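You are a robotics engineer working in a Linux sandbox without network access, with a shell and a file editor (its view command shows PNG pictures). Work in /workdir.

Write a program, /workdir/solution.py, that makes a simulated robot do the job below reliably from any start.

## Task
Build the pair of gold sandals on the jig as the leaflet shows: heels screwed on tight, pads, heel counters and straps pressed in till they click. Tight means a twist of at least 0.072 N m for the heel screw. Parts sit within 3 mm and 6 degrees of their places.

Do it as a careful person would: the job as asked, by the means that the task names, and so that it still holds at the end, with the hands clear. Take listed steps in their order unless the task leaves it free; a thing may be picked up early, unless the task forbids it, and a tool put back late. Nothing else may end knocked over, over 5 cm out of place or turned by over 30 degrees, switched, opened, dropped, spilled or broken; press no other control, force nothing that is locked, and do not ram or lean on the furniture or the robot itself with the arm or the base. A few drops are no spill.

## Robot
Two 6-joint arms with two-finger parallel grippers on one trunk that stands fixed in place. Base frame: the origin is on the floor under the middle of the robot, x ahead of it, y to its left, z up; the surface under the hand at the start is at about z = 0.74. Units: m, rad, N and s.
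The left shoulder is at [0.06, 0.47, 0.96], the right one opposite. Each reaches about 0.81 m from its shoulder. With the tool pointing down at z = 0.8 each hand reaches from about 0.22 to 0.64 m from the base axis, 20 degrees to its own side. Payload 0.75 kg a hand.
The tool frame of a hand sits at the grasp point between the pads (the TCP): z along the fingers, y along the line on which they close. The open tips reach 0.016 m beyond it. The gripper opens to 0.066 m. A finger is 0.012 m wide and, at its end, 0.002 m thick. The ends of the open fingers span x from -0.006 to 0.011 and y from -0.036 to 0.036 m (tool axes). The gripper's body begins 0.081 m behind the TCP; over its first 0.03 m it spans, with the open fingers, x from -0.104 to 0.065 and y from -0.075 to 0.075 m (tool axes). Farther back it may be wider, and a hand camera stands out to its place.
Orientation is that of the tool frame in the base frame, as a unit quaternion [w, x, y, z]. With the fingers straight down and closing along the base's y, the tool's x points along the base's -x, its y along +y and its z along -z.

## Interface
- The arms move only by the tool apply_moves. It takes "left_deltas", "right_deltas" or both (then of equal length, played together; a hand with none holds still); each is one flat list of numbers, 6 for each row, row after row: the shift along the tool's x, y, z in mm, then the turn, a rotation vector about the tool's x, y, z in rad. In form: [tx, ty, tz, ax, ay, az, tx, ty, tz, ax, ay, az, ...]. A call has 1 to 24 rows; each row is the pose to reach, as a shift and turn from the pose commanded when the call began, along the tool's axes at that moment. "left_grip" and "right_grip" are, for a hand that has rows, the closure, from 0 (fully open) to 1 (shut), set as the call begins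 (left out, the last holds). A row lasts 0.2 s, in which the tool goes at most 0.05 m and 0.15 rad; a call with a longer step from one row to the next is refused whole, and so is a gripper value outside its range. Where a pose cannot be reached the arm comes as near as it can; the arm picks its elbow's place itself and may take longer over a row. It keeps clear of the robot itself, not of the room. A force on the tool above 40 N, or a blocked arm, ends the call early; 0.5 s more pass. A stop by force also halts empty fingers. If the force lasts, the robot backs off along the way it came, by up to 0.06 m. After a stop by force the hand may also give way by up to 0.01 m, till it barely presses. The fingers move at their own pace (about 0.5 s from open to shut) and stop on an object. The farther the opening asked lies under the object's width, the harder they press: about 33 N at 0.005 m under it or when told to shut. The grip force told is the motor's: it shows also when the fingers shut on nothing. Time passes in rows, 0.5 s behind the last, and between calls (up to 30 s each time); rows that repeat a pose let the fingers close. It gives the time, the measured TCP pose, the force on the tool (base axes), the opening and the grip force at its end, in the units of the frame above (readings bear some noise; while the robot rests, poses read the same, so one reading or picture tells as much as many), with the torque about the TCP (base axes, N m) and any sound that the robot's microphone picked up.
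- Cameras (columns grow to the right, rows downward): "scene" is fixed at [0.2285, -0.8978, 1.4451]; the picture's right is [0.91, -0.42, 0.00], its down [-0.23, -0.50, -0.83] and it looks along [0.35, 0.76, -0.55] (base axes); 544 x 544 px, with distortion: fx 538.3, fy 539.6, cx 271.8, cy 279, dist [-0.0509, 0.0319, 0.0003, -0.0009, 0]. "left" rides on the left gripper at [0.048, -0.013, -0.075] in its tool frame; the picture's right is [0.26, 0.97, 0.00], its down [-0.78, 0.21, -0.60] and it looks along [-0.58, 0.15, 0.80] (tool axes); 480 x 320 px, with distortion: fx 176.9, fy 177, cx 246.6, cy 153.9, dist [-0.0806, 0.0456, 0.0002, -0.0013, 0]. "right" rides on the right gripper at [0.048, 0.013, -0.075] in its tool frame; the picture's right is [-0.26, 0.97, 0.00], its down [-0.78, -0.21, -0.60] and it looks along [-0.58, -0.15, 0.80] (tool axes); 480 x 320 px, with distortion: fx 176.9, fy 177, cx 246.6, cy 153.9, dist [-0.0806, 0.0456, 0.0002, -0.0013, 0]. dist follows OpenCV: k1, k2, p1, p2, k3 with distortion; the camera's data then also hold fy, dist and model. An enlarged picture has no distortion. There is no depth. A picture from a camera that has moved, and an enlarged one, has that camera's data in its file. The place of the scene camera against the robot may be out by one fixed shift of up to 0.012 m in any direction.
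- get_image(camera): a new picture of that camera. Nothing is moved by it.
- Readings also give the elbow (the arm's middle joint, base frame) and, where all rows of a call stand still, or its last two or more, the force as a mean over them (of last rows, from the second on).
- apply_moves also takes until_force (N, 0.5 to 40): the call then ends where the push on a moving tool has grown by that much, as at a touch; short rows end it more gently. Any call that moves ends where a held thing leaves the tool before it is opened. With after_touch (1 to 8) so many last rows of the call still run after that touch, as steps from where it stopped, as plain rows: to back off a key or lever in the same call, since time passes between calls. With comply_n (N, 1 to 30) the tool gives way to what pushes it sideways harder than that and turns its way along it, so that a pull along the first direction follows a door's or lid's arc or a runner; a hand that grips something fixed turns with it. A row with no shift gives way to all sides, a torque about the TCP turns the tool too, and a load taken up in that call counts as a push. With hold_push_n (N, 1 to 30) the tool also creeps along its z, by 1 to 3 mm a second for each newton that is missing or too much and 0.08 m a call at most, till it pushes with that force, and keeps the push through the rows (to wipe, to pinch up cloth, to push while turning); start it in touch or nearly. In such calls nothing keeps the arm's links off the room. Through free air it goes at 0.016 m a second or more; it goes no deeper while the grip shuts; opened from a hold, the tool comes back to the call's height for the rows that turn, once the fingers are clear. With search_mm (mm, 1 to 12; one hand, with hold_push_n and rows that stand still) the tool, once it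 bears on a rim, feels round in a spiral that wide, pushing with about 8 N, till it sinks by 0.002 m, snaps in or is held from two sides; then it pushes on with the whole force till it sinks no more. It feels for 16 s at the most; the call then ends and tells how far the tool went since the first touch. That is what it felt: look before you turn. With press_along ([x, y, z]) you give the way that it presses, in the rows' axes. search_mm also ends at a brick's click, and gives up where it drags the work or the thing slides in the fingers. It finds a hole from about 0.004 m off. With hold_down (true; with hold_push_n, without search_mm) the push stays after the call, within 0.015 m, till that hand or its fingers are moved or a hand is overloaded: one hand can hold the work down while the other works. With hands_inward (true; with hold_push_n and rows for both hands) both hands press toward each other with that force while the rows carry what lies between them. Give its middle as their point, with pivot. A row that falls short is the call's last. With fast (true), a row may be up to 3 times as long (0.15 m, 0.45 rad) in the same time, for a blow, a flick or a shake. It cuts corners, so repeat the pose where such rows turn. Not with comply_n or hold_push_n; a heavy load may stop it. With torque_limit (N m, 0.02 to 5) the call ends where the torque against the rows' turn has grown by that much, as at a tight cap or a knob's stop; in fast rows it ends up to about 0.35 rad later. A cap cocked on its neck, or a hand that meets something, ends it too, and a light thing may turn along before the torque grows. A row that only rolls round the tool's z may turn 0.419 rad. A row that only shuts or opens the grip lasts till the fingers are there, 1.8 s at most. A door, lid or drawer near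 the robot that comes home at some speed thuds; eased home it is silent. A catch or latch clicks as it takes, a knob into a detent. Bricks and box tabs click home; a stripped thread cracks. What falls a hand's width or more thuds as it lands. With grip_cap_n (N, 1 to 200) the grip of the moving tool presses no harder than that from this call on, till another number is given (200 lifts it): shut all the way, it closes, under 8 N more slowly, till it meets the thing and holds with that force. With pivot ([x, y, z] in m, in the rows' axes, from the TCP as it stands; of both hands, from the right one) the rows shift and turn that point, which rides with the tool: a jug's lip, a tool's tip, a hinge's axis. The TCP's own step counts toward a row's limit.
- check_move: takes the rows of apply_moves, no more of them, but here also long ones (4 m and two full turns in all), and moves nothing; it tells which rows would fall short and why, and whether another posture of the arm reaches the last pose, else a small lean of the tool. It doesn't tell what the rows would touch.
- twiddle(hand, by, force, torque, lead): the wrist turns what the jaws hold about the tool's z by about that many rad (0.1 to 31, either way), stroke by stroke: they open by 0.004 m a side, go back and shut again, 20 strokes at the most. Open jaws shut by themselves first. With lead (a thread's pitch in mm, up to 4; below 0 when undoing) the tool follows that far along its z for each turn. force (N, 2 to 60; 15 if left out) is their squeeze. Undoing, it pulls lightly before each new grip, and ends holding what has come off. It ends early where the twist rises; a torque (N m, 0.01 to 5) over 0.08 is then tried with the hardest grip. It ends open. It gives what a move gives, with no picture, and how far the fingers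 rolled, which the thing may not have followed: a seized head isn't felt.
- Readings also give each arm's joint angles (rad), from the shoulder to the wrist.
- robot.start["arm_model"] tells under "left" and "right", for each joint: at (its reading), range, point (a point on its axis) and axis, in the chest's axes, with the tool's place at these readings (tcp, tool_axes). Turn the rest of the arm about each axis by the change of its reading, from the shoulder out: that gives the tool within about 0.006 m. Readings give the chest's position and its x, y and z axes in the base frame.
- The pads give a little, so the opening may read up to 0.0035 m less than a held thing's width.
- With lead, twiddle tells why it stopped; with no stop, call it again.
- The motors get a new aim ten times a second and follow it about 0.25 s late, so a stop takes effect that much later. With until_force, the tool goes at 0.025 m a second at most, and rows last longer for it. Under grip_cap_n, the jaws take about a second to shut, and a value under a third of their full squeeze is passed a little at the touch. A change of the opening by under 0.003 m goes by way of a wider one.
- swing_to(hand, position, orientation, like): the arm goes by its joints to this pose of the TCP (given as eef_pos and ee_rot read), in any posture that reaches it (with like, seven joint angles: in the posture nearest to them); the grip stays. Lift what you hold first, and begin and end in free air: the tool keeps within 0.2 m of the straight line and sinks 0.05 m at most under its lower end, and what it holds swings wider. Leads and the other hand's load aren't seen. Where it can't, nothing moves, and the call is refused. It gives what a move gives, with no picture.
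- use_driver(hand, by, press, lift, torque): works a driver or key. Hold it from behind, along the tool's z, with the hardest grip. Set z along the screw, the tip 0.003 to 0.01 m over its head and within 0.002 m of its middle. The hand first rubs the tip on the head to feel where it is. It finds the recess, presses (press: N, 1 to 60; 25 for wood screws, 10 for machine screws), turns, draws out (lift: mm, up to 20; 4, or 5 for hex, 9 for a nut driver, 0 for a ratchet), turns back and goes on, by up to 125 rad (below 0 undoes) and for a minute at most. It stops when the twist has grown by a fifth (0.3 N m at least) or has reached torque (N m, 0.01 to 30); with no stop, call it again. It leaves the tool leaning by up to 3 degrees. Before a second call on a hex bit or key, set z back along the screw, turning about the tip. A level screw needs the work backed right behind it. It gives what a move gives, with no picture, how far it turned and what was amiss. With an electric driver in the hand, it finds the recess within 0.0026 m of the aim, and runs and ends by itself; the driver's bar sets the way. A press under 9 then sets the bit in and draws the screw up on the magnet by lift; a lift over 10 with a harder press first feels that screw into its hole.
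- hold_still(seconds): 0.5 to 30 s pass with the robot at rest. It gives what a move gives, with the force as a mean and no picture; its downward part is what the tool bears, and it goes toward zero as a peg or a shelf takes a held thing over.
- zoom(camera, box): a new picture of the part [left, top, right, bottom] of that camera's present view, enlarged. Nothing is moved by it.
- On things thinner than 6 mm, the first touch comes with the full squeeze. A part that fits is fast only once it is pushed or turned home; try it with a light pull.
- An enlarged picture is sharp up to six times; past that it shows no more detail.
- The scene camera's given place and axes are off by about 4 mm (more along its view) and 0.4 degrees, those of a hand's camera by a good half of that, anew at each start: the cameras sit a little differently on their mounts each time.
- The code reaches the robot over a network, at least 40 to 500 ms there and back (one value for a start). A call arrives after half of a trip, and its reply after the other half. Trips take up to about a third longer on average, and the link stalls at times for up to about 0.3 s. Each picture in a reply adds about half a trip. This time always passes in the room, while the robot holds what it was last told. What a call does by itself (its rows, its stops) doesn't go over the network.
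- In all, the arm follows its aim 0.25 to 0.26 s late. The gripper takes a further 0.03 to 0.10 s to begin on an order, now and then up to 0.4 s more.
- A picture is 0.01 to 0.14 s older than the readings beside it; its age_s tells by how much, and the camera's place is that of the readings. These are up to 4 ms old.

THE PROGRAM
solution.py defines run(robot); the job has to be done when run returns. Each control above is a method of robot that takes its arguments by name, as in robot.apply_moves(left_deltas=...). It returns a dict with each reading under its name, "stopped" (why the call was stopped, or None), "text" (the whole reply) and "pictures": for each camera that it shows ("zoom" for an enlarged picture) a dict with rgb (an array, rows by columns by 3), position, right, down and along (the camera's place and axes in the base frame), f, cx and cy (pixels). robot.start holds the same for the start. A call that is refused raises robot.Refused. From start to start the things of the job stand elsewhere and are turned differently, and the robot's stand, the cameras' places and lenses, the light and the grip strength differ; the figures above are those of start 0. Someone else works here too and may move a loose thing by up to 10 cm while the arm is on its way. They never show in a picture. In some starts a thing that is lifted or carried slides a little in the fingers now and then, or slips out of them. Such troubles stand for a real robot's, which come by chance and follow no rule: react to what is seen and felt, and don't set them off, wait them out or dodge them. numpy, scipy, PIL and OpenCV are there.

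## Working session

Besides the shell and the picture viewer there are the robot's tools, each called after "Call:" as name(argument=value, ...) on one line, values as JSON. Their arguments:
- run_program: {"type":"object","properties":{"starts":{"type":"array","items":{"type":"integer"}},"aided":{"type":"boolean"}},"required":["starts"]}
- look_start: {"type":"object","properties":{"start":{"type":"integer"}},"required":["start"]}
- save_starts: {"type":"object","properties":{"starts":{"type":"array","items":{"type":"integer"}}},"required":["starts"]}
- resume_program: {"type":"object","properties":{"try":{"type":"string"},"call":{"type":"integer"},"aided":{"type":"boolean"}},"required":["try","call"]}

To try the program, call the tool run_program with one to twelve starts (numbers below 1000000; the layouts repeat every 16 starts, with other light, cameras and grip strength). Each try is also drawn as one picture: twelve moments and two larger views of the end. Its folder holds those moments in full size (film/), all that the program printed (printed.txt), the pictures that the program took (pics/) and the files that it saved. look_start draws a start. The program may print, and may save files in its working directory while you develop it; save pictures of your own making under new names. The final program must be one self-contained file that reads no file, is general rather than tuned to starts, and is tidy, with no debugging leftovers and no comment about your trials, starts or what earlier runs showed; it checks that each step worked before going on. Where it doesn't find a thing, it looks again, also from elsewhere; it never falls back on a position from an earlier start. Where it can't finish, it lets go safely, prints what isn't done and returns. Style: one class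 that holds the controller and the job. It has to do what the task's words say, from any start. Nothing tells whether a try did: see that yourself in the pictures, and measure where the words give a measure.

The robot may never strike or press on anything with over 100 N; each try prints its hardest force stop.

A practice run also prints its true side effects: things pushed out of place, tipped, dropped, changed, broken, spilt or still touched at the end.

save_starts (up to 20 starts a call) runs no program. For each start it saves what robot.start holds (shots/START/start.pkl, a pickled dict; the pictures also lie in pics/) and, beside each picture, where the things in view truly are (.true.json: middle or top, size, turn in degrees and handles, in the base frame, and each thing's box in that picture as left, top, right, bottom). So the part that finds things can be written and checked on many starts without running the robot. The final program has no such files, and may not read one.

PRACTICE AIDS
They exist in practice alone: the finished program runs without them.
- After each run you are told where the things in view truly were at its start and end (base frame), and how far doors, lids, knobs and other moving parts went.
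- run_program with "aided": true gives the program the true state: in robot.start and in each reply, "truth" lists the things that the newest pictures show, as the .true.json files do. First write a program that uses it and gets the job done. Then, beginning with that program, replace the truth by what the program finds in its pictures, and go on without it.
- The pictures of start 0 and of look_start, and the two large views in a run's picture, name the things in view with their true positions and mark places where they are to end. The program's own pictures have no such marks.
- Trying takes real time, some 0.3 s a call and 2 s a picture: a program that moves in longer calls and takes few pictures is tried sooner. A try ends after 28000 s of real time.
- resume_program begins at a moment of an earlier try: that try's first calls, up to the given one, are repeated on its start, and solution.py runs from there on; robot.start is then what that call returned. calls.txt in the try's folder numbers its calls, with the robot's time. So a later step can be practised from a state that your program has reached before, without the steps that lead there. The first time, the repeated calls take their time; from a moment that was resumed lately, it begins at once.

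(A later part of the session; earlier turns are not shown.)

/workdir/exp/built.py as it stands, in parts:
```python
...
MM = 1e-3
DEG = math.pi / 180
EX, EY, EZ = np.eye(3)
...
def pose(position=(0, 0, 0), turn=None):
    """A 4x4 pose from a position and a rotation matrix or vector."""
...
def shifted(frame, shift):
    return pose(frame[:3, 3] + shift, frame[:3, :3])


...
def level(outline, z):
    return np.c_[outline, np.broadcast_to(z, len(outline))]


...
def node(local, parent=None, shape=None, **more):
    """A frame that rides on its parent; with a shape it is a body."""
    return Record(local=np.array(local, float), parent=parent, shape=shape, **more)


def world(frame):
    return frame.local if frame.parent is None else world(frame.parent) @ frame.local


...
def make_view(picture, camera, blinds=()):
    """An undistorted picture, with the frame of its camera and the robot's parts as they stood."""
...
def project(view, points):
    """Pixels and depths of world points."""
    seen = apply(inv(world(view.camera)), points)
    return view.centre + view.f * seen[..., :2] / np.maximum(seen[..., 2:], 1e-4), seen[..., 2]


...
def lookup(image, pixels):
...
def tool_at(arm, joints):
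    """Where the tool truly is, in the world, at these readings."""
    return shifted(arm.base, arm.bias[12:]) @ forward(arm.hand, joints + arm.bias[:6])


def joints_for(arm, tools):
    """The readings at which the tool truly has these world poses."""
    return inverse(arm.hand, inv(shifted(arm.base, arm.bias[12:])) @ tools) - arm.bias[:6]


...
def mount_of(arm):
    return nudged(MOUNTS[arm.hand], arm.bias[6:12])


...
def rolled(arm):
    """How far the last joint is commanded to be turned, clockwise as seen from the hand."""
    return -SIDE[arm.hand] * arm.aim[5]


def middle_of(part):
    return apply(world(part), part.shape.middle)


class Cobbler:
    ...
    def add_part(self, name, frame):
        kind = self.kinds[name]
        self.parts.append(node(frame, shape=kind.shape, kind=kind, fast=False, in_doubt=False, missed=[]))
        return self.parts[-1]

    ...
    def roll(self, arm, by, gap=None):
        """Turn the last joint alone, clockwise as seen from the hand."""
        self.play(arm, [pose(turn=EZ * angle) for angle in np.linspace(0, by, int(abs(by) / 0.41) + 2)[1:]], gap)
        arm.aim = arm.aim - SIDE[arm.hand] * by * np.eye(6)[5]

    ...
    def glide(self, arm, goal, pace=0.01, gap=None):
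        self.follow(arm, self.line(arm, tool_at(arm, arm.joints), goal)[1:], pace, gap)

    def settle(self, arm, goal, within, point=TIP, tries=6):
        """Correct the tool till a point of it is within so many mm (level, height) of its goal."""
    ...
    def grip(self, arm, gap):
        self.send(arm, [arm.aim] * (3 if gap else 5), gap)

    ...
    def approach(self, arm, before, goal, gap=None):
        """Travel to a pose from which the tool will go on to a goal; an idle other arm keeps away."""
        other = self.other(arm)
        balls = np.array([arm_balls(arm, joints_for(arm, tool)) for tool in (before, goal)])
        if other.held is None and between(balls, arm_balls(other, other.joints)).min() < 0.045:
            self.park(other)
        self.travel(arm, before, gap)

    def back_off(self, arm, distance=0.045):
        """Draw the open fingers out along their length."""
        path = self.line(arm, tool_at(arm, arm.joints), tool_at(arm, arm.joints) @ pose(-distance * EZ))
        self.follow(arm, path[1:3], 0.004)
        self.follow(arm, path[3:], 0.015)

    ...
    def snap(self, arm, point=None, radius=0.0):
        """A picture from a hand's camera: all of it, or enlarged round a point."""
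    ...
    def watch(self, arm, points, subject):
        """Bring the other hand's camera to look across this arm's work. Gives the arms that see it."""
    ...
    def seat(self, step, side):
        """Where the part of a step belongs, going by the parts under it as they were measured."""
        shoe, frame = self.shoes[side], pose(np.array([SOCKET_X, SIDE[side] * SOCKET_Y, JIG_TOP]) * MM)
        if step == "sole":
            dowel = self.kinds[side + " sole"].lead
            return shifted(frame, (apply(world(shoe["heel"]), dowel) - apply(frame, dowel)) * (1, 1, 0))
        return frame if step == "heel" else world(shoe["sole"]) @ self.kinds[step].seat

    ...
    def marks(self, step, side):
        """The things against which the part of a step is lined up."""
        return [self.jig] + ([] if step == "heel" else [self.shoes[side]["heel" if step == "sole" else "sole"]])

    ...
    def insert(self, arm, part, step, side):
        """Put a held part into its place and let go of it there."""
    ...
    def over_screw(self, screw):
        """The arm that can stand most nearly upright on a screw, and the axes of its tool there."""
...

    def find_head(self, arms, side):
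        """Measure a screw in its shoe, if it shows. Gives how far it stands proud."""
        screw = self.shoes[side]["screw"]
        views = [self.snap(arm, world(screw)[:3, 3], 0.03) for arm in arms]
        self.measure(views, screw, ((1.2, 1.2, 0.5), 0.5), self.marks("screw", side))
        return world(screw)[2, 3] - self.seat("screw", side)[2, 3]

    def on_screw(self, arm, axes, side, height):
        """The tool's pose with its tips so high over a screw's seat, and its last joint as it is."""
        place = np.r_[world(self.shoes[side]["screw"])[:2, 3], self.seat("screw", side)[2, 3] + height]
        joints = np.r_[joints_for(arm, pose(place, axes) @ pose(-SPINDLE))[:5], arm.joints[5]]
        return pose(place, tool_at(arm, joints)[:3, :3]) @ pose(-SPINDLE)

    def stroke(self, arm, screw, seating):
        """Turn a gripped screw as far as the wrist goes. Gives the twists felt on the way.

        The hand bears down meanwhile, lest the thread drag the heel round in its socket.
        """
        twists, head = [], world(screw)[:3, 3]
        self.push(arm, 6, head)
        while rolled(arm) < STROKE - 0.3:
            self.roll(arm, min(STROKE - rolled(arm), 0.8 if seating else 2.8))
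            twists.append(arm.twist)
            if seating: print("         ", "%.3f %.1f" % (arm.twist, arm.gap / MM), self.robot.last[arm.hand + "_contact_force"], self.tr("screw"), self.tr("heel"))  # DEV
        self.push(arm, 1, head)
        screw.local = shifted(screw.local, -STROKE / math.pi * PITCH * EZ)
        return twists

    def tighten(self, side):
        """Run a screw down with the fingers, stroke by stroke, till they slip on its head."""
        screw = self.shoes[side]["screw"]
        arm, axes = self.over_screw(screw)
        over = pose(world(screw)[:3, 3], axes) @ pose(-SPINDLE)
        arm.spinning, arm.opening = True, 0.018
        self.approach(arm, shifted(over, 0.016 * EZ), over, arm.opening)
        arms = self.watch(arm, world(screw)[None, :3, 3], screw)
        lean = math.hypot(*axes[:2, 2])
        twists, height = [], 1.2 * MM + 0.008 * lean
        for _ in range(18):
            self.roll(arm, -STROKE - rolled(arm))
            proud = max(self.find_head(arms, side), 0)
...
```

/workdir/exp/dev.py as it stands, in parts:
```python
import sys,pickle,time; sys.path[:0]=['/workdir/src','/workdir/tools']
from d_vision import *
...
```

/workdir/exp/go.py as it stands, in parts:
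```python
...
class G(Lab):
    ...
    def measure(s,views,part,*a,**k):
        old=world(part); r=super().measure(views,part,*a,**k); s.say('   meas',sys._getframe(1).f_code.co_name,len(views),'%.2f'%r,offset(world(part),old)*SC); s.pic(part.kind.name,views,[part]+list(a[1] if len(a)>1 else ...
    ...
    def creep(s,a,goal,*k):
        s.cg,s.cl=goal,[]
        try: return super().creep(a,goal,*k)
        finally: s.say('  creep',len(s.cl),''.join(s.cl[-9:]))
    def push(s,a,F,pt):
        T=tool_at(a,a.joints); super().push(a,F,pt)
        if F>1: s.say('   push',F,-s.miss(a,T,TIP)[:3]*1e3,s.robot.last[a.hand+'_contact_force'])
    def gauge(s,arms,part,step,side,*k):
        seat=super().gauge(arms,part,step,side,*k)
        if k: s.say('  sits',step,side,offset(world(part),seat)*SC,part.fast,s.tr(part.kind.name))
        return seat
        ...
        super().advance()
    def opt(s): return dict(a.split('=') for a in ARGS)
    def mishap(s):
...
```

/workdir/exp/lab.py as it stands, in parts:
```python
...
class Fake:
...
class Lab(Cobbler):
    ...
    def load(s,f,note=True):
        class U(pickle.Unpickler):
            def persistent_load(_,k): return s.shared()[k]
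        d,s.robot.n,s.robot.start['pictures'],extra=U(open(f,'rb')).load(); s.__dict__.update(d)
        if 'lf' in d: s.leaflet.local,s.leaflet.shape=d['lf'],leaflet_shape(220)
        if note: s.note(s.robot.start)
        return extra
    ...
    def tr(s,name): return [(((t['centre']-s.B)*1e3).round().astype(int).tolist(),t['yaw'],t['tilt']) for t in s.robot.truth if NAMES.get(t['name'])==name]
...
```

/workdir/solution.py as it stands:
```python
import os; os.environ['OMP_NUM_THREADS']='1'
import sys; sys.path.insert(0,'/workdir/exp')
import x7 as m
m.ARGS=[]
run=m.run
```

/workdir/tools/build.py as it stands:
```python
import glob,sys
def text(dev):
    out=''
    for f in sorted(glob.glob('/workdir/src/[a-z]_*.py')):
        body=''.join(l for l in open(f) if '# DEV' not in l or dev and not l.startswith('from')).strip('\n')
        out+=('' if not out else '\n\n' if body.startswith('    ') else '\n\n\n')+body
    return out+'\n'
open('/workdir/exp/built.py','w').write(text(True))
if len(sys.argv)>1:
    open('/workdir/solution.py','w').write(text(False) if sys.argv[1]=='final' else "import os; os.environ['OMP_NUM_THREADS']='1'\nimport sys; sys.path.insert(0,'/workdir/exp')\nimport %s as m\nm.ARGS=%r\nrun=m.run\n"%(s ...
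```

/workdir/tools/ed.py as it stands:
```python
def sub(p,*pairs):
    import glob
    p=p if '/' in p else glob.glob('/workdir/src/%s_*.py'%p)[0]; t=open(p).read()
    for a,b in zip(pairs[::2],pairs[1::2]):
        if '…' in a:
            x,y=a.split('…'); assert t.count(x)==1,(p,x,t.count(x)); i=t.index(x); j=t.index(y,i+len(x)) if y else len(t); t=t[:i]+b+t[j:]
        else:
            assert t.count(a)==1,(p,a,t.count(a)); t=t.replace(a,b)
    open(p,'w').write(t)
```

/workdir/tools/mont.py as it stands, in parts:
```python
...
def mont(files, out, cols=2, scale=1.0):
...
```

Call:
resume_program(try="040_start0", call=589, aided=true)

```text
start 0: the program crashed; ended at 854 s after 21 calls; force stops 0; side effects: sd screw0 is still touched; picture: runs/042_start0/film.png
truly, at the start (base frame, m): block heel middle [0.626, 0.349, 0.774], turned 47.0 degrees; left sandal sole middle [0.505, 0.12, 0.775], turned -90.0 degrees; block heel middle [0.478, 0.409, 0.765], turned 120.0 degrees; right sandal sole middle [0.505, -0.24, 0.775], turned -90.0 degrees; heel pad middle [0.365, 0.225, 0.761], turned -90.0 degrees; heel counter middle [0.384, 0.288, 0.77], turned 166.0 degrees; wide strap middle [0.571, 0.42, 0.764], turned 160.0 degrees; bow strap middle [0.667, 0.193, 0.753], turned -148.0 degrees; heel pad middle [0.365, -0.345, 0.761], turned -90.0 degrees; heel counter middle [0.326, -0.271, 0.769], turned 138.0 degrees; wide strap middle [0.589, -0.323, 0.773], turned -94.0 degrees; bow strap middle [0.74, -0.474, 0.747], turned 43.0 degrees; sandal kit board middle [0.49, -0.06, 0.767], turned -90.0 degrees; sandal jig middle [0.505, -0.06, 0.756], turned -90.0 degrees; cross screwdriver middle [0.49, -0.438, 0.764], turned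 0.0 degrees
truly, at the end (base frame, m): block heel middle [0.412, -0.116, 0.782], turned -92.0 degrees; left sandal sole middle [0.505, -0.005, 0.783], turned -90.0 degrees; block heel middle [0.412, -0.005, 0.782], turned -90.0 degrees; right sandal sole middle [0.505, -0.116, 0.784], turned -90.0 degrees; heel screw middle [0.414, -0.116, 0.804], turned -92.0 degrees; heel pad middle [0.365, 0.225, 0.761], turned -90.0 degrees; heel counter middle [0.384, 0.288, 0.77], turned 166.0 degrees; bow strap middle [0.667, 0.193, 0.753], turned -148.0 degrees; heel pad middle [0.365, -0.345, 0.761], turned -90.0 degrees; heel counter middle [0.326, -0.271, 0.769], turned 138.0 degrees; wide strap middle [0.589, -0.323, 0.773], turned -94.0 degrees; bow strap middle [0.74, -0.474, 0.747], turned 43.0 degrees; sandal kit board middle [0.49, -0.06, 0.767], turned -90.0 degrees; sandal jig middle [0.504, -0.06, 0.756], turned -90.0 degrees; sandal leaflet middle [0.797, -0.054, 0.873], turned -86.0 degrees; cross screwdriver middle [0.49, -0.438, 0.764], turned 0.0 degrees
stop -0.02 7.7 (-91.0, 0);  0.09 7.4 (-92.0, 0);    #610 apply_moves: stopped in row 23 (right hand): the held thing left the tool; the commanded pose is now the measured one
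Traceback (most recent call last):
  File "/workdir/exp/x7.py", line 11, in run
    for k in range(2): s.play(a,[pose(turn=EZ*.4*(i//4+1)) for i in range(24)],None); a.aim[5]+=2.4; rep('')
                       ~~~~~~^^^^^^^^^^^^^^^^^^^^^^^^^^^^^^^^^^^^^^^^^^^^^^^^^^^^^^^
  File "/workdir/exp/built.py", line 1476, in play
    raise RuntimeError(reply["stopped"] or "the %s arm fell short" % arm.hand)
RuntimeError: stopped in row 23 (right hand): the held thing left the tool; the commanded pose is now the measured one
```

```bash
cd /workdir && python - <<'E'
import pickle,glob
L=pickle.load(open('runs/040_start0/log.pkl','rb'))
print([(r['right_finger_gap'],r['right_finger_force']) for n,k,a,r in L if r['right_finger_force']>5][:4])
for f in sorted(glob.glob('runs/0*/log.pkl')):
    try: L=pickle.load(open(f,'rb'))
    except Exception: continue
    o={}
    try:
      for e in L:
        r=e[-1]
        for h in('left','right'):
            if r.get(h+'_finger_force',0)>10: o.setdefault((h[0],r[h+'_finger_gap']>.002),[]).append(r[h+'_finger_force'])
    except Exception: continue
    if o: print(f[5:-8],{k:sorted(v)[len(v)//2] for k,v in o.items()})
E
grep -h "^F\|grip\|\[2[0-9]\.[0-9], \|\[3[0-9]\.[0-9], " runs/03[012]_*/printed.txt | head -14 | cut -c1-100
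```

```text
[(0.0077, 32.9), (0.0077, 33.2), (0.0077, 33.7), (0.008, 33.6)]
010_start6 {('l', True): 33.1}
011_start6 {('l', True): 30.1}
012_start6 {('l', True): 31.4}
017_start6 {('l', True): 33.1}
018_start6 {('l', True): 33.1}
019_start6 {('l', False): 18.7}
021_start6 {('l', False): 25.7}
022_start6 {('l', True): 21.1, ('l', False): 25.8}
023_start6 {('l', True): 33.0}
024_start6 {('l', True): 33.0}
025_start6 {('l', True): 33.4, ('l', False): 26.6}
026_start6 {('l', True): 33.2, ('l', False): 26.1}
027_start6 {('l', True): 33.0}
028_start6 {('l', True): 33.0}
029_start6 {('l', True): 33.0}
033_start11 {('l', True): 32.9, ('r', True): 32.3}
033_start6 {('l', True): 32.9}
034_start0 {('l', True): 32.9, ('r', True): 32.9, ('r', False): 26.2}
034_start1 {('l', True): 33.0, ('r', True): 32.4, ('l', False): 22.9}
034_start2 {('l', True): 33.0, ('r', True): 33.0, ('r', False): 23.5}
034_start6 {('l', True): 32.9, ('l', False): 20.4, ('r', True): 32.8}
040_start0 {('r', True): 33.2}
F [25.6, 25.6] [3, 3, 3, 3, 3, 3, 3, 3, 3, 3] 224.6
F [25.4, 25.4] [3, 3, 3, 3, 3, 3, 3, 3, 3, 3] 236.1
F [14.5, 14.3] [3, 3, 3, 3, 3, 3, 3, 3, 3, 3] 248.7
F [25.7, 25.7] [3, 3, 3, 3, 3, 3, 3, 3, 3, 3] 290.8
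F [20.0, 20.1] [3, 3, 3, 3, 3, 3, 3, 3, 3, 3] 261.2
F [25.6, 25.1] [3, 3, 3, 3, 3, 3, 3, 3, 3, 3] 246.1
F [26.0, 24.8] [3, 3, 3, 3, 3, 3, 3, 3, 3, 3] 246.4
F [19.5, 16.6] [3, 3, 3, 3, 3, 3, 3, 3, 3, 3] 246.1
F [25.7, 23.3] [3, 3, 3, 3, 3, 3, 3, 3, 3, 3] 254.4
F [21.2, 22.0] [3, 3, 3, 3, 3, 3, 3, 3, 3, 3] 315.6
F [19.7, 19.3] [3, 3, 3, 3, 3, 3, 3, 3, 3, 3] 264.1
F [23.3, 24.3] [3, 3, 3, 3, 3, 3, 3, 3, 3, 3] 233.2
```

```bash
cd /workdir && grep "^F" runs/03[012]_*/printed.txt | sed 's/runs.//; s/.printed.txt:F//' | cut -c1-26 | tr '\n' ' '; ls -d runs/03[0-3]* | tr '\n' ' '; sed -n 30,50p exp/x5.py; cat runs/03[12]_start17/printed.txt | tail -5 | cut -c1-200
```

```text
030_start12 [25.6, 25.6] [ 031_start16 [25.4, 25.4] [ 031_start17 [14.5, 14.3] [ 031_start18 [25.7, 25.7] [ 031_start19 [20.0, 20.1] [ 031_start20 [25.6, 25.1] [ 031_start21 [26.0, 24.8] [ 031_start22 [19.5, 16.6] [ 031_start24 [25.7, 23.3] [ 031_start25 [21.2, 22.0] [ 031_start26 [19.7, 19.3] [ 031_start27 [23.3, 24.3] [ runs/030_start12 runs/030_start8 runs/031_start16 runs/031_start17 runs/031_start18 runs/031_start19 runs/031_start20 runs/031_start21 runs/031_start22 runs/031_start23 runs/031_start24 runs/031_start25 runs/031_start26 runs/031_start27 runs/032_start17 runs/032_start22 runs/033_start11 runs/033_start6     out['truth0']=list(known.values())
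    for t in sorted(out['truth0'],key=lambda t:t['centre'][1]):
        if NAMES.get(t['name']) in('heel','counter','wide','bow','screw'):
          try: known={}; p=t['centre']-B+np.random.normal(0,.003,3); V=s.inspect(p,.025 if 'screw' in t['name'] else .06,3); out['near'].append((t,p,[pack(s,v) for v in V],list(known.values())))
          except robot.Refused: pass
    out['arms']=s.arms; pickle.dump(out,open(f'/workdir/tmp/tour{S}.pkl','wb')); print('F',F,[len(n[2]) for n in out['near']],s.robot.last['clock'])
F [14.5, 14.3] [3, 3, 3, 3, 3, 3, 3, 3, 3, 3] 248.7
left nothing [(14.6, 0.0), (14.0, 0.0), (14.6, 0.0), (14.1, 0.0)]
pad [(20.2, 27.9), (19.7, 27.9), (20.3, 27.9)]
right nothing [(15.9, 0.0), (15.9, 0.0), (15.6, 0.0), (16.3, 0.0)]
pad [(20.0, 28.0), (20.1, 28.0), (19.7, 28.0)]
```

```bash
cd /workdir
cat > /tmp/r.py <<'E'
import sys; sys.path.insert(0,'/workdir/exp')
from lab import *
import json,glob
from scipy.signal import fftconvolve
s=Lab(Fake(0)); ims=[]
def recess_turn(view,top,lo,hi):
    grid=np.stack(np.meshgrid(*[np.arange(-30,31)*.15]*2),-1)
    patch=lookup(view.smooth,project(view,top+level(grid.reshape(-1,2),0)*MM)[0]).mean(-1).reshape(61,61)
    z=(grid@[1,1j])[10:-10,10:-10]; k=np.exp(4j*np.angle(z))*(abs(z)>lo)*(abs(z)<hi)
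    r=fftconvolve(np.log(patch+10),k,'valid'); b=r.flat[np.abs(r).argmax()]
    return np.angle(-b)/4,abs(b)/np.abs(k).sum(),patch,np.unravel_index(np.abs(r).argmax(),r.shape)
fs=sorted(glob.glob('/workdir/runs/039_start0/pics/*_zoom.json'))[-16::2]
for f,ck,yaw in zip(fs,(424,440,458,473,490,502,521,544),(11,63,116,169,-138,-85,-34,15)):
    s.load('/workdir/runs/039_start0/ck_%d.pkl'%ck,False); a=s.arms['right']
    d=json.load(open(f)); d['rgb']=cv2.imread(f[:-4]+'png')[...,::-1].copy(); v=make_view(d,node(tool_at(a,a.joints)@mount_of(a)),[])
    for lo,hi in((1,2.8),(1.6,2.8),(2,3)):
        t,amp,p,c=recess_turn(v,world(s.shoes['right']['screw'])[:3,3]+.004*EZ,lo,hi); print('%5.0f %.3f'%((t/DEG-yaw+45)%90-45,amp),(np.array(c)-10)*.15,end=' | ')
    print(); ims.append(cv2.resize(np.dstack([p]*3).astype(np.uint8),None,fx=3,fy=3))
mont(ims,'/workdir/tmp/a.png',8)
E
python /tmp/r.py
```

```text
  -20 0.073 [-1.35  0.6 ] |   -18 0.072 [-1.35  0.75] |   -14 0.135 [1.5 0. ] | 
   28 0.108 [0.75 0.75] |    27 0.109 [0.75 0.75] |    27 0.159 [0.9  0.75] | 
  -29 0.093 [-1.35  0.6 ] |   -28 0.092 [-1.35  0.6 ] |   -26 0.148 [-1.35  0.75] | 
   19 0.082 [0.45 0.3 ] |    19 0.082 [0.45 0.45] |    13 0.137 [0.3 0.6] | 
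   44 0.080 [0.9 0.6] |    43 0.077 [0.9 0.6] |   -41 0.150 [1.05 0.15] | 
   -8 0.070 [-1.05  1.05] |   -19 0.067 [-1.5  0. ] |    -5 0.138 [-1.2  1.5] | 
   32 0.097 [0.75 0.3 ] |    31 0.097 [0.75 0.3 ] |    33 0.149 [0.9  0.15] | 
  -20 0.066 [0.9  0.15] |   -22 0.078 [0.9 0.3] |   -18 0.151 [1.05 0.15] | 
```

View /workdir/tmp/a.png

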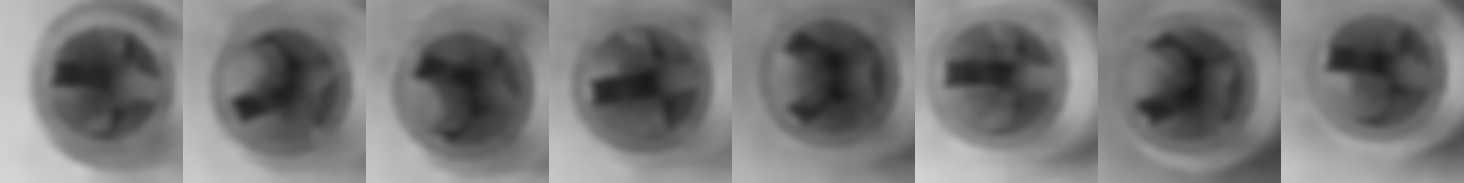

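```bash
cd /workdir && cat > /tmp/e.py <<'E'
import sys; sys.path.insert(0,'/workdir/tools')
from ed import sub
sub('j','''# The point between the fingertips…# Where the left''','''# The point between the fingertips that goes onto a screw, and half a stroke of the wrist.
SPINDLE, STROKE = np.array([0.8, 0, 16.2]) * MM, 2.7
# How far a screw sinks for each radian, and by how many it has to be turned till it is down.
THREAD, RUN_DOWN = 0.8 * MM / (2 * math.pi), 37.0
''','fast=False, in_doubt=False, missed=[]))','fast=False, in_doubt=False, missed=[],\n                               turned=0.0))')
sub('m','    def find_head(self, arms, side):…    # ------------------------------------------------------------ the job','''    def find_head(self, arms, side):
        """Measure where a screw's head is now. Gives how far it should stand proud."""
        screw = self.shoes[side]["screw"]
        proud = max(RUN_DOWN - screw.turned, 0) * THREAD
        screw.local[2, 3] = self.seat("screw", side)[2, 3] + proud
        views = [self.snap(arm, world(screw)[:3, 3], 0.03) for arm in arms]
        self.measure(views, screw, ((1.2, 1.2, 0.3), 0.5), self.marks("screw", side))
        return proud

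    def on_screw(self, arm, axes, side, height):
        """The tool's pose with its tips so high over a screw's seat, and its last joint as it is."""
        place = np.r_[world(self.shoes[side]["screw"])[:2, 3], self.seat("screw", side)[2, 3] + height]
        joints = np.r_[joints_for(arm, pose(place, axes) @ pose(-SPINDLE))[:5], arm.joints[5]]
        return pose(place, tool_at(arm, joints)[:3, :3]) @ pose(-SPINDLE)

    def stroke(self, arm, screw, twists):
        """Turn a gripped screw as far as the wrist goes. Tells whether the fingers slip on it.

        The hand bears down meanwhile, lest the thread drag the heel round in its socket.
        """
        self.push(arm, 5, world(screw)[:3, 3])
        while rolled(arm) < STROKE - 0.3:
            by = min(STROKE - rolled(arm), np.clip(RUN_DOWN - 2 - screw.turned, 0.68, 2.8))
            self.roll(arm, by)
            screw.turned += by
            twists.append(arm.twist)
            print("      %.1f %.3f %.1f" % (screw.turned, arm.twist, arm.gap / MM), self.near("screw", screw), self.near("heel", screw)[1:])  # DEV
            slipping = (0.04 + 0.0016 * arm.squeeze) * np.interp(screw.turned - RUN_DOWN, (6, 16), (1, 0.7))
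            if screw.turned > RUN_DOWN + 3 and len(twists) > 2 and np.mean(twists[-5:]) > slipping:
                return True
        return False

    def tighten(self, side):
        """Run a screw down with the fingers, stroke by stroke, till they slip on its head."""
        screw = self.shoes[side]["screw"]
        arm, axes = self.over_screw(screw)
        over = pose(world(screw)[:3, 3], axes) @ pose(-SPINDLE)
        arm.spinning, arm.opening = True, 0.018
        self.approach(arm, shifted(over, 0.016 * EZ), over, arm.opening)
        self.roll(arm, -STROKE - rolled(arm))
        arms = self.watch(arm, world(screw)[:3, 3] + np.outer((0.002, 0.012), EZ), screw)
        twists, snug = [], False
        for _ in range(14):
            self.roll(arm, -STROKE - rolled(arm))
            proud = self.find_head(arms, side)
            self.settle(arm, self.on_screw(arm, axes, side, proud + 4 * MM), (2, 2.5), SPINDLE, 2)
            depth = proud - (2 if proud > 1.5 * MM else 4) * MM
            self.creep(arm, self.on_screw(arm, axes, side, 0), SPINDLE, depth - MM, depth)
            self.grip(arm, 0)
            if 0.006 < arm.gap < 0.011:
                snug = self.stroke(arm, screw, twists)
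                self.push(arm, 1, world(screw)[:3, 3])
            self.grip(arm, arm.opening)
            if snug or screw.turned > RUN_DOWN + 20:
                break
            self.glide(arm, self.on_screw(arm, axes, side, proud + 4 * MM), 0.004)
        self.back_off(arm, 0.025)
        arm.spinning = False
        proud = world(screw)[2, 3] - self.gauge(arms, screw, "screw", side, ((1.5, 1.5, 3), 1))[2, 3]
        if not snug:
            raise RuntimeError("the screw does not get tight")
        screw.local, screw.fast = self.seat("screw", side), True

''')
sub('/workdir/exp/go.py','    def opt(s):','''    def near(s,name,part): return min(s.tr(name)+[([999]*3,0,0)],key=lambda t:np.linalg.norm(t[0]-middle_of(part)*1e3))
    def opt(s):''','part.fast,s.tr(part.kind.name))','part.fast,s.near(part.kind.name,part))')
E
python /tmp/e.py; python tools/build.py go most=6
```

```text
(no output)
```

Call:
run_program(starts=[3,4,7,10,12,13,17,22], aided=true)

```text
start 3: the program ran to its end; ended at 1059 s after 770 calls; force stops 0; side effects: none; picture: runs/043_start3/film.png
truly, at the start (base frame, m): block heel middle [0.638, 0.436, 0.765], turned 118.0 degrees; left sandal sole middle [0.505, 0.12, 0.775], turned -90.0 degrees; block heel middle [0.557, 0.451, 0.765], turned -5.0 degrees; right sandal sole middle [0.505, -0.24, 0.775], turned -90.0 degrees; heel screw middle [0.523, 0.402, 0.749], turned 12.0 degrees; heel pad middle [0.365, 0.225, 0.761], turned -90.0 degrees; heel counter middle [0.393, 0.298, 0.77], turned -127.0 degrees; wide strap middle [0.61, 0.198, 0.773], turned 159.0 degrees; bow strap middle [0.319, 0.159, 0.755], turned 141.0 degrees; heel screw middle [0.571, 0.358, 0.758], turned -36.0 degrees; heel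 pad middle [0.365, -0.345, 0.761], turned -90.0 degrees; heel counter middle [0.333, -0.254, 0.77], turned -169.0 degrees; wide strap middle [0.702, -0.372, 0.764], turned 139.0 degrees; bow strap middle [0.625, -0.322, 0.769], turned 92.0 degrees; sandal kit board middle [0.49, -0.06, 0.767], turned -90.0 degrees; sandal jig middle [0.505, -0.06, 0.756], turned -90.0 degrees
truly, at the end (base frame, m): block heel middle [0.412, -0.004, 0.783], turned -102.0 degrees; left sandal sole middle [0.502, -0.024, 0.788], turned -103.0 degrees; block heel middle [0.413, -0.115, 0.782], turned -88.0 degrees; right sandal sole middle [0.506, -0.114, 0.783], turned -90.0 degrees; heel screw middle [0.413, -0.004, 0.805], turned -121.0 degrees; heel pad middle [0.365, 0.225, 0.761], turned -90.0 degrees; heel counter middle [0.394, 0.298, 0.77], turned -127.0 degrees; wide strap middle [0.61, 0.198, 0.773], turned 159.0 degrees; bow strap middle [0.318, 0.158, 0.754], turned 144.0 degrees; heel screw middle [0.415, -0.114, 0.809], turned -36.0 degrees; heel pad middle [0.365, -0.345, 0.761], turned -90.0 degrees; heel counter middle [0.333, -0.254, 0.77], turned -169.0 degrees; wide strap middle [0.702, -0.372, 0.764], turned 139.0 degrees; bow strap middle [0.625, -0.322, 0.769], turned 92.0 degrees; sandal kit board middle [0.49, -0.06, 0.767], turned -90.0 degrees; sandal jig middle [0.506, -0.06, 0.756], turned -90.0 degrees
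left [('screw', ['left', 'right'])] #438 the screw does not sit right|#644 stopped in row 2 (right hand): the held thing left the tool; the commanded pose is now the measured one|#673 stopped in row 2 (left hand): the held thing left the tool; the commanded pose is now the measured one|#707 the screw is not seen where it should be|#735 stopped in row 1 (left hand): the held thing left the tool; the commanded pose is now the measured one|#770 the screw is not seen where it should be cpu 81 real 1724

start 4: the program ran to its end; ended at 2118 s after 1363 calls; force stops 0; side effects: none; picture: runs/043_start4/film.png
truly, at the start (base frame, m): block heel middle [0.509, 0.355, 0.765], turned -74.0 degrees; left sandal sole middle [0.455, 0.07, 0.775], turned -90.0 degrees; block heel middle [0.523, 0.173, 0.774], turned -39.0 degrees; right sandal sole middle [0.455, -0.29, 0.775], turned -90.0 degrees; heel screw middle [0.296, 0.021, 0.758], turned -4.0 degrees; heel pad middle [0.315, 0.175, 0.761], turned -90.0 degrees; heel counter middle [0.33, 0.337, 0.764], turned 120.0 degrees; wide strap middle [0.661, 0.195, 0.764], turned -150.0 degrees; bow strap middle [0.289, 0.117, 0.769], turned -107.0 degrees; heel pad middle [0.315, -0.395, 0.761], turned -90.0 degrees; heel counter middle [0.385, -0.416, 0.775], turned 123.0 degrees; wide strap middle [0.599, -0.472, 0.773], turned -91.0 degrees; bow strap middle [0.521, -0.418, 0.769], turned -96.0 degrees; sandal jig middle [0.455, -0.11, 0.756], turned -90.0 degrees; sandal kit board middle [0.44, -0.11, 0.767], turned -90.0 degrees; cross screwdriver middle [0.44, -0.488, 0.764], turned 0.0 degrees
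truly, at the end (base frame, m): block heel middle [0.363, -0.164, 0.782], turned -90.0 degrees; left sandal sole middle [0.455, -0.055, 0.783], turned -91.0 degrees; block heel middle [0.363, -0.054, 0.782], turned -89.0 degrees; right sandal sole middle [0.456, -0.164, 0.783], turned -90.0 degrees; heel screw middle [0.365, -0.164, 0.804], turned -110.0 degrees; heel pad middle [0.364, -0.053, 0.814], turned -100.0 degrees; heel counter middle [0.356, -0.053, 0.828], turned -91.0 degrees; wide strap middle [0.488, -0.055, 0.783], turned 89.0 degrees; bow strap middle [0.532, -0.056, 0.779], turned -91.0 degrees; heel pad middle [0.365, -0.164, 0.814], turned -61.0 degrees; heel counter middle [0.357, -0.164, 0.828], turned -90.0 degrees; wide strap middle [0.489, -0.165, 0.783], turned -90.0 degrees; bow strap middle [0.533, -0.165, 0.779], turned -90.0 degrees; cross screwdriver middle [0.44, -0.488, 0.764], turned 0.0 degrees
left [] #199 stopped in row 9 (left hand): the held thing left the tool; the commanded pose is now the measured one|#331 stopped in row 8 (left hand): the held thing left the tool; the commanded pose is now the measured one|#642 stopped in row 1 (right hand): the held thing left the tool; the commanded pose is now the measured one|#673 stopped in row 2 (right hand): the held thing left the tool; the commanded pose is now the measured one cpu 132 real 3193

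start 7: the program ran to its end; ended at 2093 s after 1384 calls; force stops 0; side effects: sd bow0 is still touched; picture: runs/043_start7/film.png
truly, at the start (base frame, m): block heel middle [0.716, 0.207, 0.765], turned -155.0 degrees; left sandal sole middle [0.455, 0.07, 0.775], turned -90.0 degrees; block heel middle [0.394, 0.42, 0.765], turned 56.0 degrees; right sandal sole middle [0.455, -0.29, 0.775], turned -90.0 degrees; heel pad middle [0.315, 0.175, 0.761], turned -90.0 degrees; heel counter middle [0.648, 0.164, 0.761], turned -109.0 degrees; wide strap middle [0.327, 0.292, 0.773], turned -157.0 degrees; bow strap middle [0.346, 0.233, 0.769], turned 157.0 degrees; heel pad middle [0.315, -0.395, 0.761], turned -90.0 degrees; heel counter middle [0.293, -0.317, 0.77], turned 88.0 degrees; wide strap middle [0.635, -0.441, 0.751], turned -103.0 degrees; bow strap middle [0.488, -0.417, 0.77], turned 57.0 degrees; sandal jig middle [0.455, -0.11, 0.756], turned -90.0 degrees; sandal kit board middle [0.44, -0.11, 0.767], turned -90.0 degrees
truly, at the end (base frame, m): block heel middle [0.362, -0.165, 0.782], turned -89.0 degrees; left sandal sole middle [0.455, -0.054, 0.783], turned -90.0 degrees; block heel middle [0.362, -0.054, 0.782], turned -94.0 degrees; right sandal sole middle [0.455, -0.166, 0.783], turned -90.0 degrees; heel pad middle [0.364, -0.055, 0.814], turned -55.0 degrees; heel counter middle [0.356, -0.055, 0.828], turned -90.0 degrees; wide strap middle [0.488, -0.054, 0.783], turned -90.0 degrees; bow strap middle [0.355, 0.098, 0.894], turned -46.0 degrees; heel pad middle [0.364, -0.165, 0.814], turned 128.0 degrees; heel counter middle [0.355, -0.165, 0.828], turned -91.0 degrees; wide strap middle [0.488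, -0.166, 0.783], turned 89.0 degrees; bow strap middle [0.488, -0.416, 0.77], turned 57.0 degrees; sandal jig middle [0.455, -0.11, 0.756], turned -90.0 degrees; sandal kit board middle [0.44, -0.11, 0.767], turned -90.0 degrees; sandal leaflet middle [0.769, -0.113, 0.873], turned -89.0 degrees; cross screwdriver middle [0.44, -0.488, 0.764], turned 0.0 degrees
left [('bow', ['left', 'right'])] #1149 stopped in row 2 (left hand): the held thing left the tool; the commanded pose is now the measured one|#1315 stopped in row 7 (left hand): the held thing left the tool; the commanded pose is now the measured one|#1378 no clear way for the right arm|#1380 no clear way for the right arm|#1382 no clear way for the right arm|#1384 no clear way for the right arm cpu 248 real 3111

start 10: the program ran to its end; ended at 2383 s after 1414 calls; force stops 0; side effects: none; picture: runs/043_start10/film.png
truly, at the start (base frame, m): block heel middle [0.637, 0.227, 0.765], turned -137.0 degrees; left sandal sole middle [0.405, 0.12, 0.775], turned -90.0 degrees; block heel middle [0.438, 0.407, 0.765], turned -25.0 degrees; right sandal sole middle [0.405, -0.24, 0.775], turned -90.0 degrees; heel pad middle [0.265, 0.225, 0.761], turned -90.0 degrees; heel counter middle [0.343, 0.388, 0.76], turned 41.0 degrees; wide strap middle [0.548, 0.352, 0.753], turned 93.0 degrees; bow strap middle [0.592, 0.323, 0.747], turned 93.0 degrees; heel screw middle [0.383, 0.242, 0.758], turned -37.0 degrees; heel pad middle [0.265, -0.345, 0.761], turned -90.0 degrees; heel counter middle [0.34, -0.345, 0.775], turned -90.0 degrees; wide strap middle [0.429, -0.372, 0.773], turned -158.0 degrees; bow strap middle [0.621, -0.421, 0.747], turned 47.0 degrees; sandal jig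 middle [0.405, -0.06, 0.756], turned -90.0 degrees; sandal kit board middle [0.39, -0.06, 0.767], turned -90.0 degrees; cross screwdriver middle [0.39, -0.438, 0.764], turned 0.0 degrees
truly, at the end (base frame, m): block heel middle [0.313, -0.113, 0.782], turned -89.0 degrees; left sandal sole middle [0.406, -0.004, 0.783], turned -91.0 degrees; block heel middle [0.313, -0.004, 0.782], turned -89.0 degrees; right sandal sole middle [0.406, -0.114, 0.783], turned -91.0 degrees; heel pad middle [0.315, -0.004, 0.814], turned 87.0 degrees; heel counter middle [0.307, -0.003, 0.828], turned -91.0 degrees; wide strap middle [0.439, -0.005, 0.783], turned 89.0 degrees; bow strap middle [0.483, -0.116, 0.779], turned -91.0 degrees; heel pad middle [0.315, -0.113, 0.814], turned 89.0 degrees; heel counter middle [0.306, -0.112, 0.828], turned -91.0 degrees; wide strap middle [0.439, -0.115, 0.783], turned -91.0 degrees; bow strap middle [0.483, -0.005, 0.779], turned 89.0 degrees; cross screwdriver middle [0.39, -0.438, 0.764], turned 0.0 degrees
left [] #813 stopped in row 2 (right hand): the held thing left the tool; the commanded pose is now the measured one|#845 stopped in row 2 (right hand): the held thing left the tool; the commanded pose is now the measured one|#879 stopped in row 2 (right hand): the held thing left the tool; the commanded pose is now the measured one cpu 176 real 3667

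start 12: the program ran to its end; ended at 913 s after 570 calls; force stops 0; side effects: none; picture: runs/043_start12/film.png
truly, at the start (base frame, m): block heel middle [0.408, 0.523, 0.765], turned -102.0 degrees; left sandal sole middle [0.505, 0.22, 0.775], turned -90.0 degrees; block heel middle [0.491, 0.504, 0.76], turned -157.0 degrees; right sandal sole middle [0.505, -0.14, 0.775], turned -90.0 degrees; heel pad middle [0.365, 0.325, 0.761], turned -90.0 degrees; heel counter middle [0.385, 0.389, 0.77], turned 150.0 degrees; wide strap middle [0.554, 0.32, 0.773], turned -88.0 degrees; bow strap middle [0.695, 0.362, 0.76], turned 166.0 degrees; heel screw middle [0.551, 0.536, 0.743], turned -16.0 degrees; heel pad middle [0.365, -0.245, 0.761], turned -90.0 degrees; heel counter middle [0.503, -0.256, 0.77], turned 105.0 degrees; wide strap middle [0.671, -0.329, 0.755], turned -20.0 degrees; bow strap middle [0.647, -0.232, 0.756], turned -23.0 degrees; sandal jig middle [0.505, 0.04, 0.756], turned -90.0 degrees; sandal kit board middle [0.49, 0.04, 0.767], turned -90.0 degrees; cross screwdriver middle [0.49, -0.338, 0.764], turned 0.0 degrees
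truly, at the end (base frame, m): block heel middle [0.412, 0.095, 0.782], turned -91.0 degrees; left sandal sole middle [0.506, 0.094, 0.783], turned -90.0 degrees; block heel middle [0.413, -0.015, 0.782], turned -92.0 degrees; right sandal sole middle [0.505, -0.015, 0.783], turned -90.0 degrees; heel pad middle [0.365, 0.325, 0.761], turned -90.0 degrees; heel counter middle [0.385, 0.389, 0.77], turned 150.0 degrees; wide strap middle [0.554, 0.32, 0.773], turned -88.0 degrees; bow strap middle [0.695, 0.362, 0.76], turned 166.0 degrees; heel screw middle [0.551, 0.536, 0.743], turned -16.0 degrees; heel pad middle [0.365, -0.245, 0.761], turned -90.0 degrees; heel counter middle [0.503, -0.256, 0.77], turned 105.0 degrees; wide strap middle [0.671, -0.329, 0.755], turned -20.0 degrees; bow strap middle [0.647, -0.232, 0.756], turned -23.0 degrees; red heater lead middle [0.64, 0.62, 0.743]; white probe lead middle [0.64, 0.72, 0.743]; red heater plug middle [0.743, 0.596, 0.747], turned -90.0 degrees
left [('screw', ['left', 'right'])] #318 stopped in row 7 (left hand): the held thing left the tool; the commanded pose is now the measured one|#469 the screw is not seen where it should be|#549 no way to bring the screw to its place|#556 no way to bring the screw to its place|#563 no way to bring the screw to its place|#570 no way to bring the screw to its place cpu 148 real 1235

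start 13: the program ran to its end; ended at 1920 s after 1237 calls; force stops 0; side effects: none; picture: runs/043_start13/film.png
truly, at the start (base frame, m): block heel middle [0.677, 0.341, 0.765], turned 48.0 degrees; left sandal sole middle [0.455, 0.17, 0.775], turned -90.0 degrees; block heel middle [0.641, 0.478, 0.765], turned -146.0 degrees; right sandal sole middle [0.455, -0.19, 0.775], turned -90.0 degrees; heel screw middle [0.384, 0.227, 0.758], turned 52.0 degrees; heel pad middle [0.315, 0.275, 0.761], turned -90.0 degrees; heel counter middle [0.449, 0.361, 0.77], turned 114.0 degrees; wide strap middle [0.359, 0.467, 0.764], turned -139.0 degrees; bow strap middle [0.635, 0.261, 0.76], turned -111.0 degrees; heel screw middle [0.29, 0.325, 0.758], turned -150.0 degrees; heel pad middle [0.315, -0.295, 0.761], turned -90.0 degrees; heel counter middle [0.39, -0.295, 0.775], turned -90.0 degrees; wide strap middle [0.48, -0.295, 0.775], turned -90.0 degrees; bow strap middle [0.632, -0.328, 0.76], turned -110.0 degrees; sandal jig middle [0.455, -0.01, 0.756], turned -90.0 degrees; sandal kit board middle [0.44, -0.01, 0.767], turned -90.0 degrees
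truly, at the end (base frame, m): block heel middle [0.362, -0.065, 0.782], turned -89.0 degrees; left sandal sole middle [0.456, 0.044, 0.783], turned -91.0 degrees; block heel middle [0.363, 0.045, 0.782], turned -89.0 degrees; right sandal sole middle [0.455, -0.066, 0.783], turned -91.0 degrees; heel screw middle [0.364, -0.065, 0.804], turned -48.0 degrees; heel counter middle [0.357, 0.046, 0.828], turned -91.0 degrees; wide strap middle [0.489, 0.044, 0.783], turned -91.0 degrees; bow strap middle [0.533, 0.043, 0.779], turned -91.0 degrees; heel counter middle [0.355, -0.064, 0.828], turned -91.0 degrees; wide strap middle [0.488, -0.066, 0.783], turned -91.0 degrees; bow strap middle [0.532, -0.067, 0.779], turned -91.0 degrees; cross screwdriver middle [0.44, -0.388, 0.764], turned 0.0 degrees
left [] #257 stopped in row 22 (left hand): the held thing left the tool; the commanded pose is now the measured one|#814 stopped in row 2 (left hand): the held thing left the tool; the commanded pose is now the measured one cpu 120 real 2963

start 17: the program ran to its end; ended at 1783 s after 1358 calls; force stops 0; side effects: none; picture: runs/043_start17/film.png
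truly, at the start (base frame, m): block heel middle [0.718, 0.352, 0.765], turned -102.0 degrees; left sandal sole middle [0.455, 0.17, 0.775], turned -90.0 degrees; block heel middle [0.685, 0.257, 0.765], turned -169.0 degrees; right sandal sole middle [0.455, -0.19, 0.775], turned -90.0 degrees; heel pad middle [0.315, 0.275, 0.761], turned -90.0 degrees; heel counter middle [0.565, 0.297, 0.774], turned -74.0 degrees; wide strap middle [0.323, 0.336, 0.773], turned 129.0 degrees; bow strap middle [0.284, 0.167, 0.756], turned -65.0 degrees; heel screw middle [0.275, 0.043, 0.758], turned -159.0 degrees; heel pad middle [0.315, -0.295, 0.761], turned -90.0 degrees; heel counter middle [0.416, -0.273, 0.774], turned -114.0 degrees; wide strap middle [0.48, -0.295, 0.775], turned -90.0 degrees; bow strap middle [0.536, -0.327, 0.77], turned -168.0 degrees; sandal jig middle [0.455, -0.01, 0.756], turned -90.0 degrees; sandal kit board middle [0.44, -0.01, 0.767], turned -90.0 degrees; cross screwdriver middle [0.44, -0.388, 0.764], turned 0.0 degrees
truly, at the end (base frame, m): block heel middle [0.362, -0.064, 0.782], turned -89.0 degrees; left sandal sole middle [0.455, 0.046, 0.783], turned -90.0 degrees; block heel middle [0.362, 0.046, 0.782], turned -90.0 degrees; right sandal sole middle [0.454, -0.064, 0.783], turned -91.0 degrees; heel pad middle [0.364, 0.046, 0.814], turned -90.0 degrees; heel counter middle [0.356, 0.046, 0.828], turned -90.0 degrees; wide strap middle [0.488, 0.046, 0.783], turned -91.0 degrees; bow strap middle [0.532, 0.046, 0.779], turned -89.0 degrees; heel screw middle [0.364, -0.063, 0.804], turned 131.0 degrees; heel pad middle [0.363, -0.063, 0.814], turned -77.0 degrees; heel counter middle [0.355, -0.063, 0.828], turned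 -91.0 degrees; wide strap middle [0.487, -0.065, 0.783], turned -91.0 degrees; bow strap middle [0.531, -0.065, 0.779], turned 89.0 degrees; cross screwdriver middle [0.44, -0.387, 0.764], turned 0.0 degrees
left []  cpu 146 real 2897

start 22: the program ran to its end; ended at 1766 s after 1232 calls; force stops 1, the hardest at 40 N; side effects: none; picture: runs/043_start22/film.png
truly, at the start (base frame, m): block heel middle [0.339, 0.504, 0.765], turned -179.0 degrees; left sandal sole middle [0.405, 0.22, 0.775], turned -90.0 degrees; block heel middle [0.483, 0.546, 0.765], turned -64.0 degrees; right sandal sole middle [0.405, -0.14, 0.775], turned -90.0 degrees; heel pad middle [0.265, 0.325, 0.761], turned -90.0 degrees; heel counter middle [0.565, 0.545, 0.76], turned -173.0 degrees; wide strap middle [0.362, 0.415, 0.773], turned 53.0 degrees; bow strap middle [0.51, 0.379, 0.769], turned 127.0 degrees; heel screw middle [0.395, 0.349, 0.758], turned 162.0 degrees; heel pad middle [0.265, -0.245, 0.761], turned -90.0 degrees; heel counter middle [0.582, -0.271, 0.761], turned 153.0 degrees; wide strap middle [0.445, -0.257, 0.773], turned 158.0 degrees; bow strap middle [0.347, -0.296, 0.769], turned -178.0 degrees; sandal jig middle [0.405, 0.04, 0.756], turned -90.0 degrees; sandal kit board middle [0.39, 0.04, 0.767], turned -90.0 degrees; sandal leaflet middle [0.708, 0.114, 0.873], turned -79.0 degrees
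truly, at the end (base frame, m): block heel middle [0.314, -0.017, 0.782], turned -90.0 degrees; left sandal sole middle [0.406, 0.093, 0.783], turned -90.0 degrees; block heel middle [0.314, 0.094, 0.782], turned -92.0 degrees; right sandal sole middle [0.406, -0.017, 0.783], turned -90.0 degrees; heel pad middle [0.315, 0.093, 0.814], turned -119.0 degrees; heel counter middle [0.307, 0.093, 0.828], turned -90.0 degrees; wide strap middle [0.439, 0.093, 0.783], turned -90.0 degrees; bow strap middle [0.483, 0.092, 0.779], turned 90.0 degrees; heel pad middle [0.315, -0.016, 0.814], turned -75.0 degrees; heel counter middle [0.307, -0.016, 0.828], turned -90.0 degrees; wide strap middle [0.439, -0.017, 0.783], turned -90.0 degrees; bow strap middle [0.483, -0.017, 0.779], turned -90.0 degrees; cross screwdriver middle [0.39, -0.338, 0.764], turned 0.0 degrees
left [] #189 the heel is not where it was|#797 stopped in row 1 (left hand): the force on the tool passed its limit at 40 N (the readings are from after the stop); the commanded pose is now the measured one cpu 132 real 2678
```

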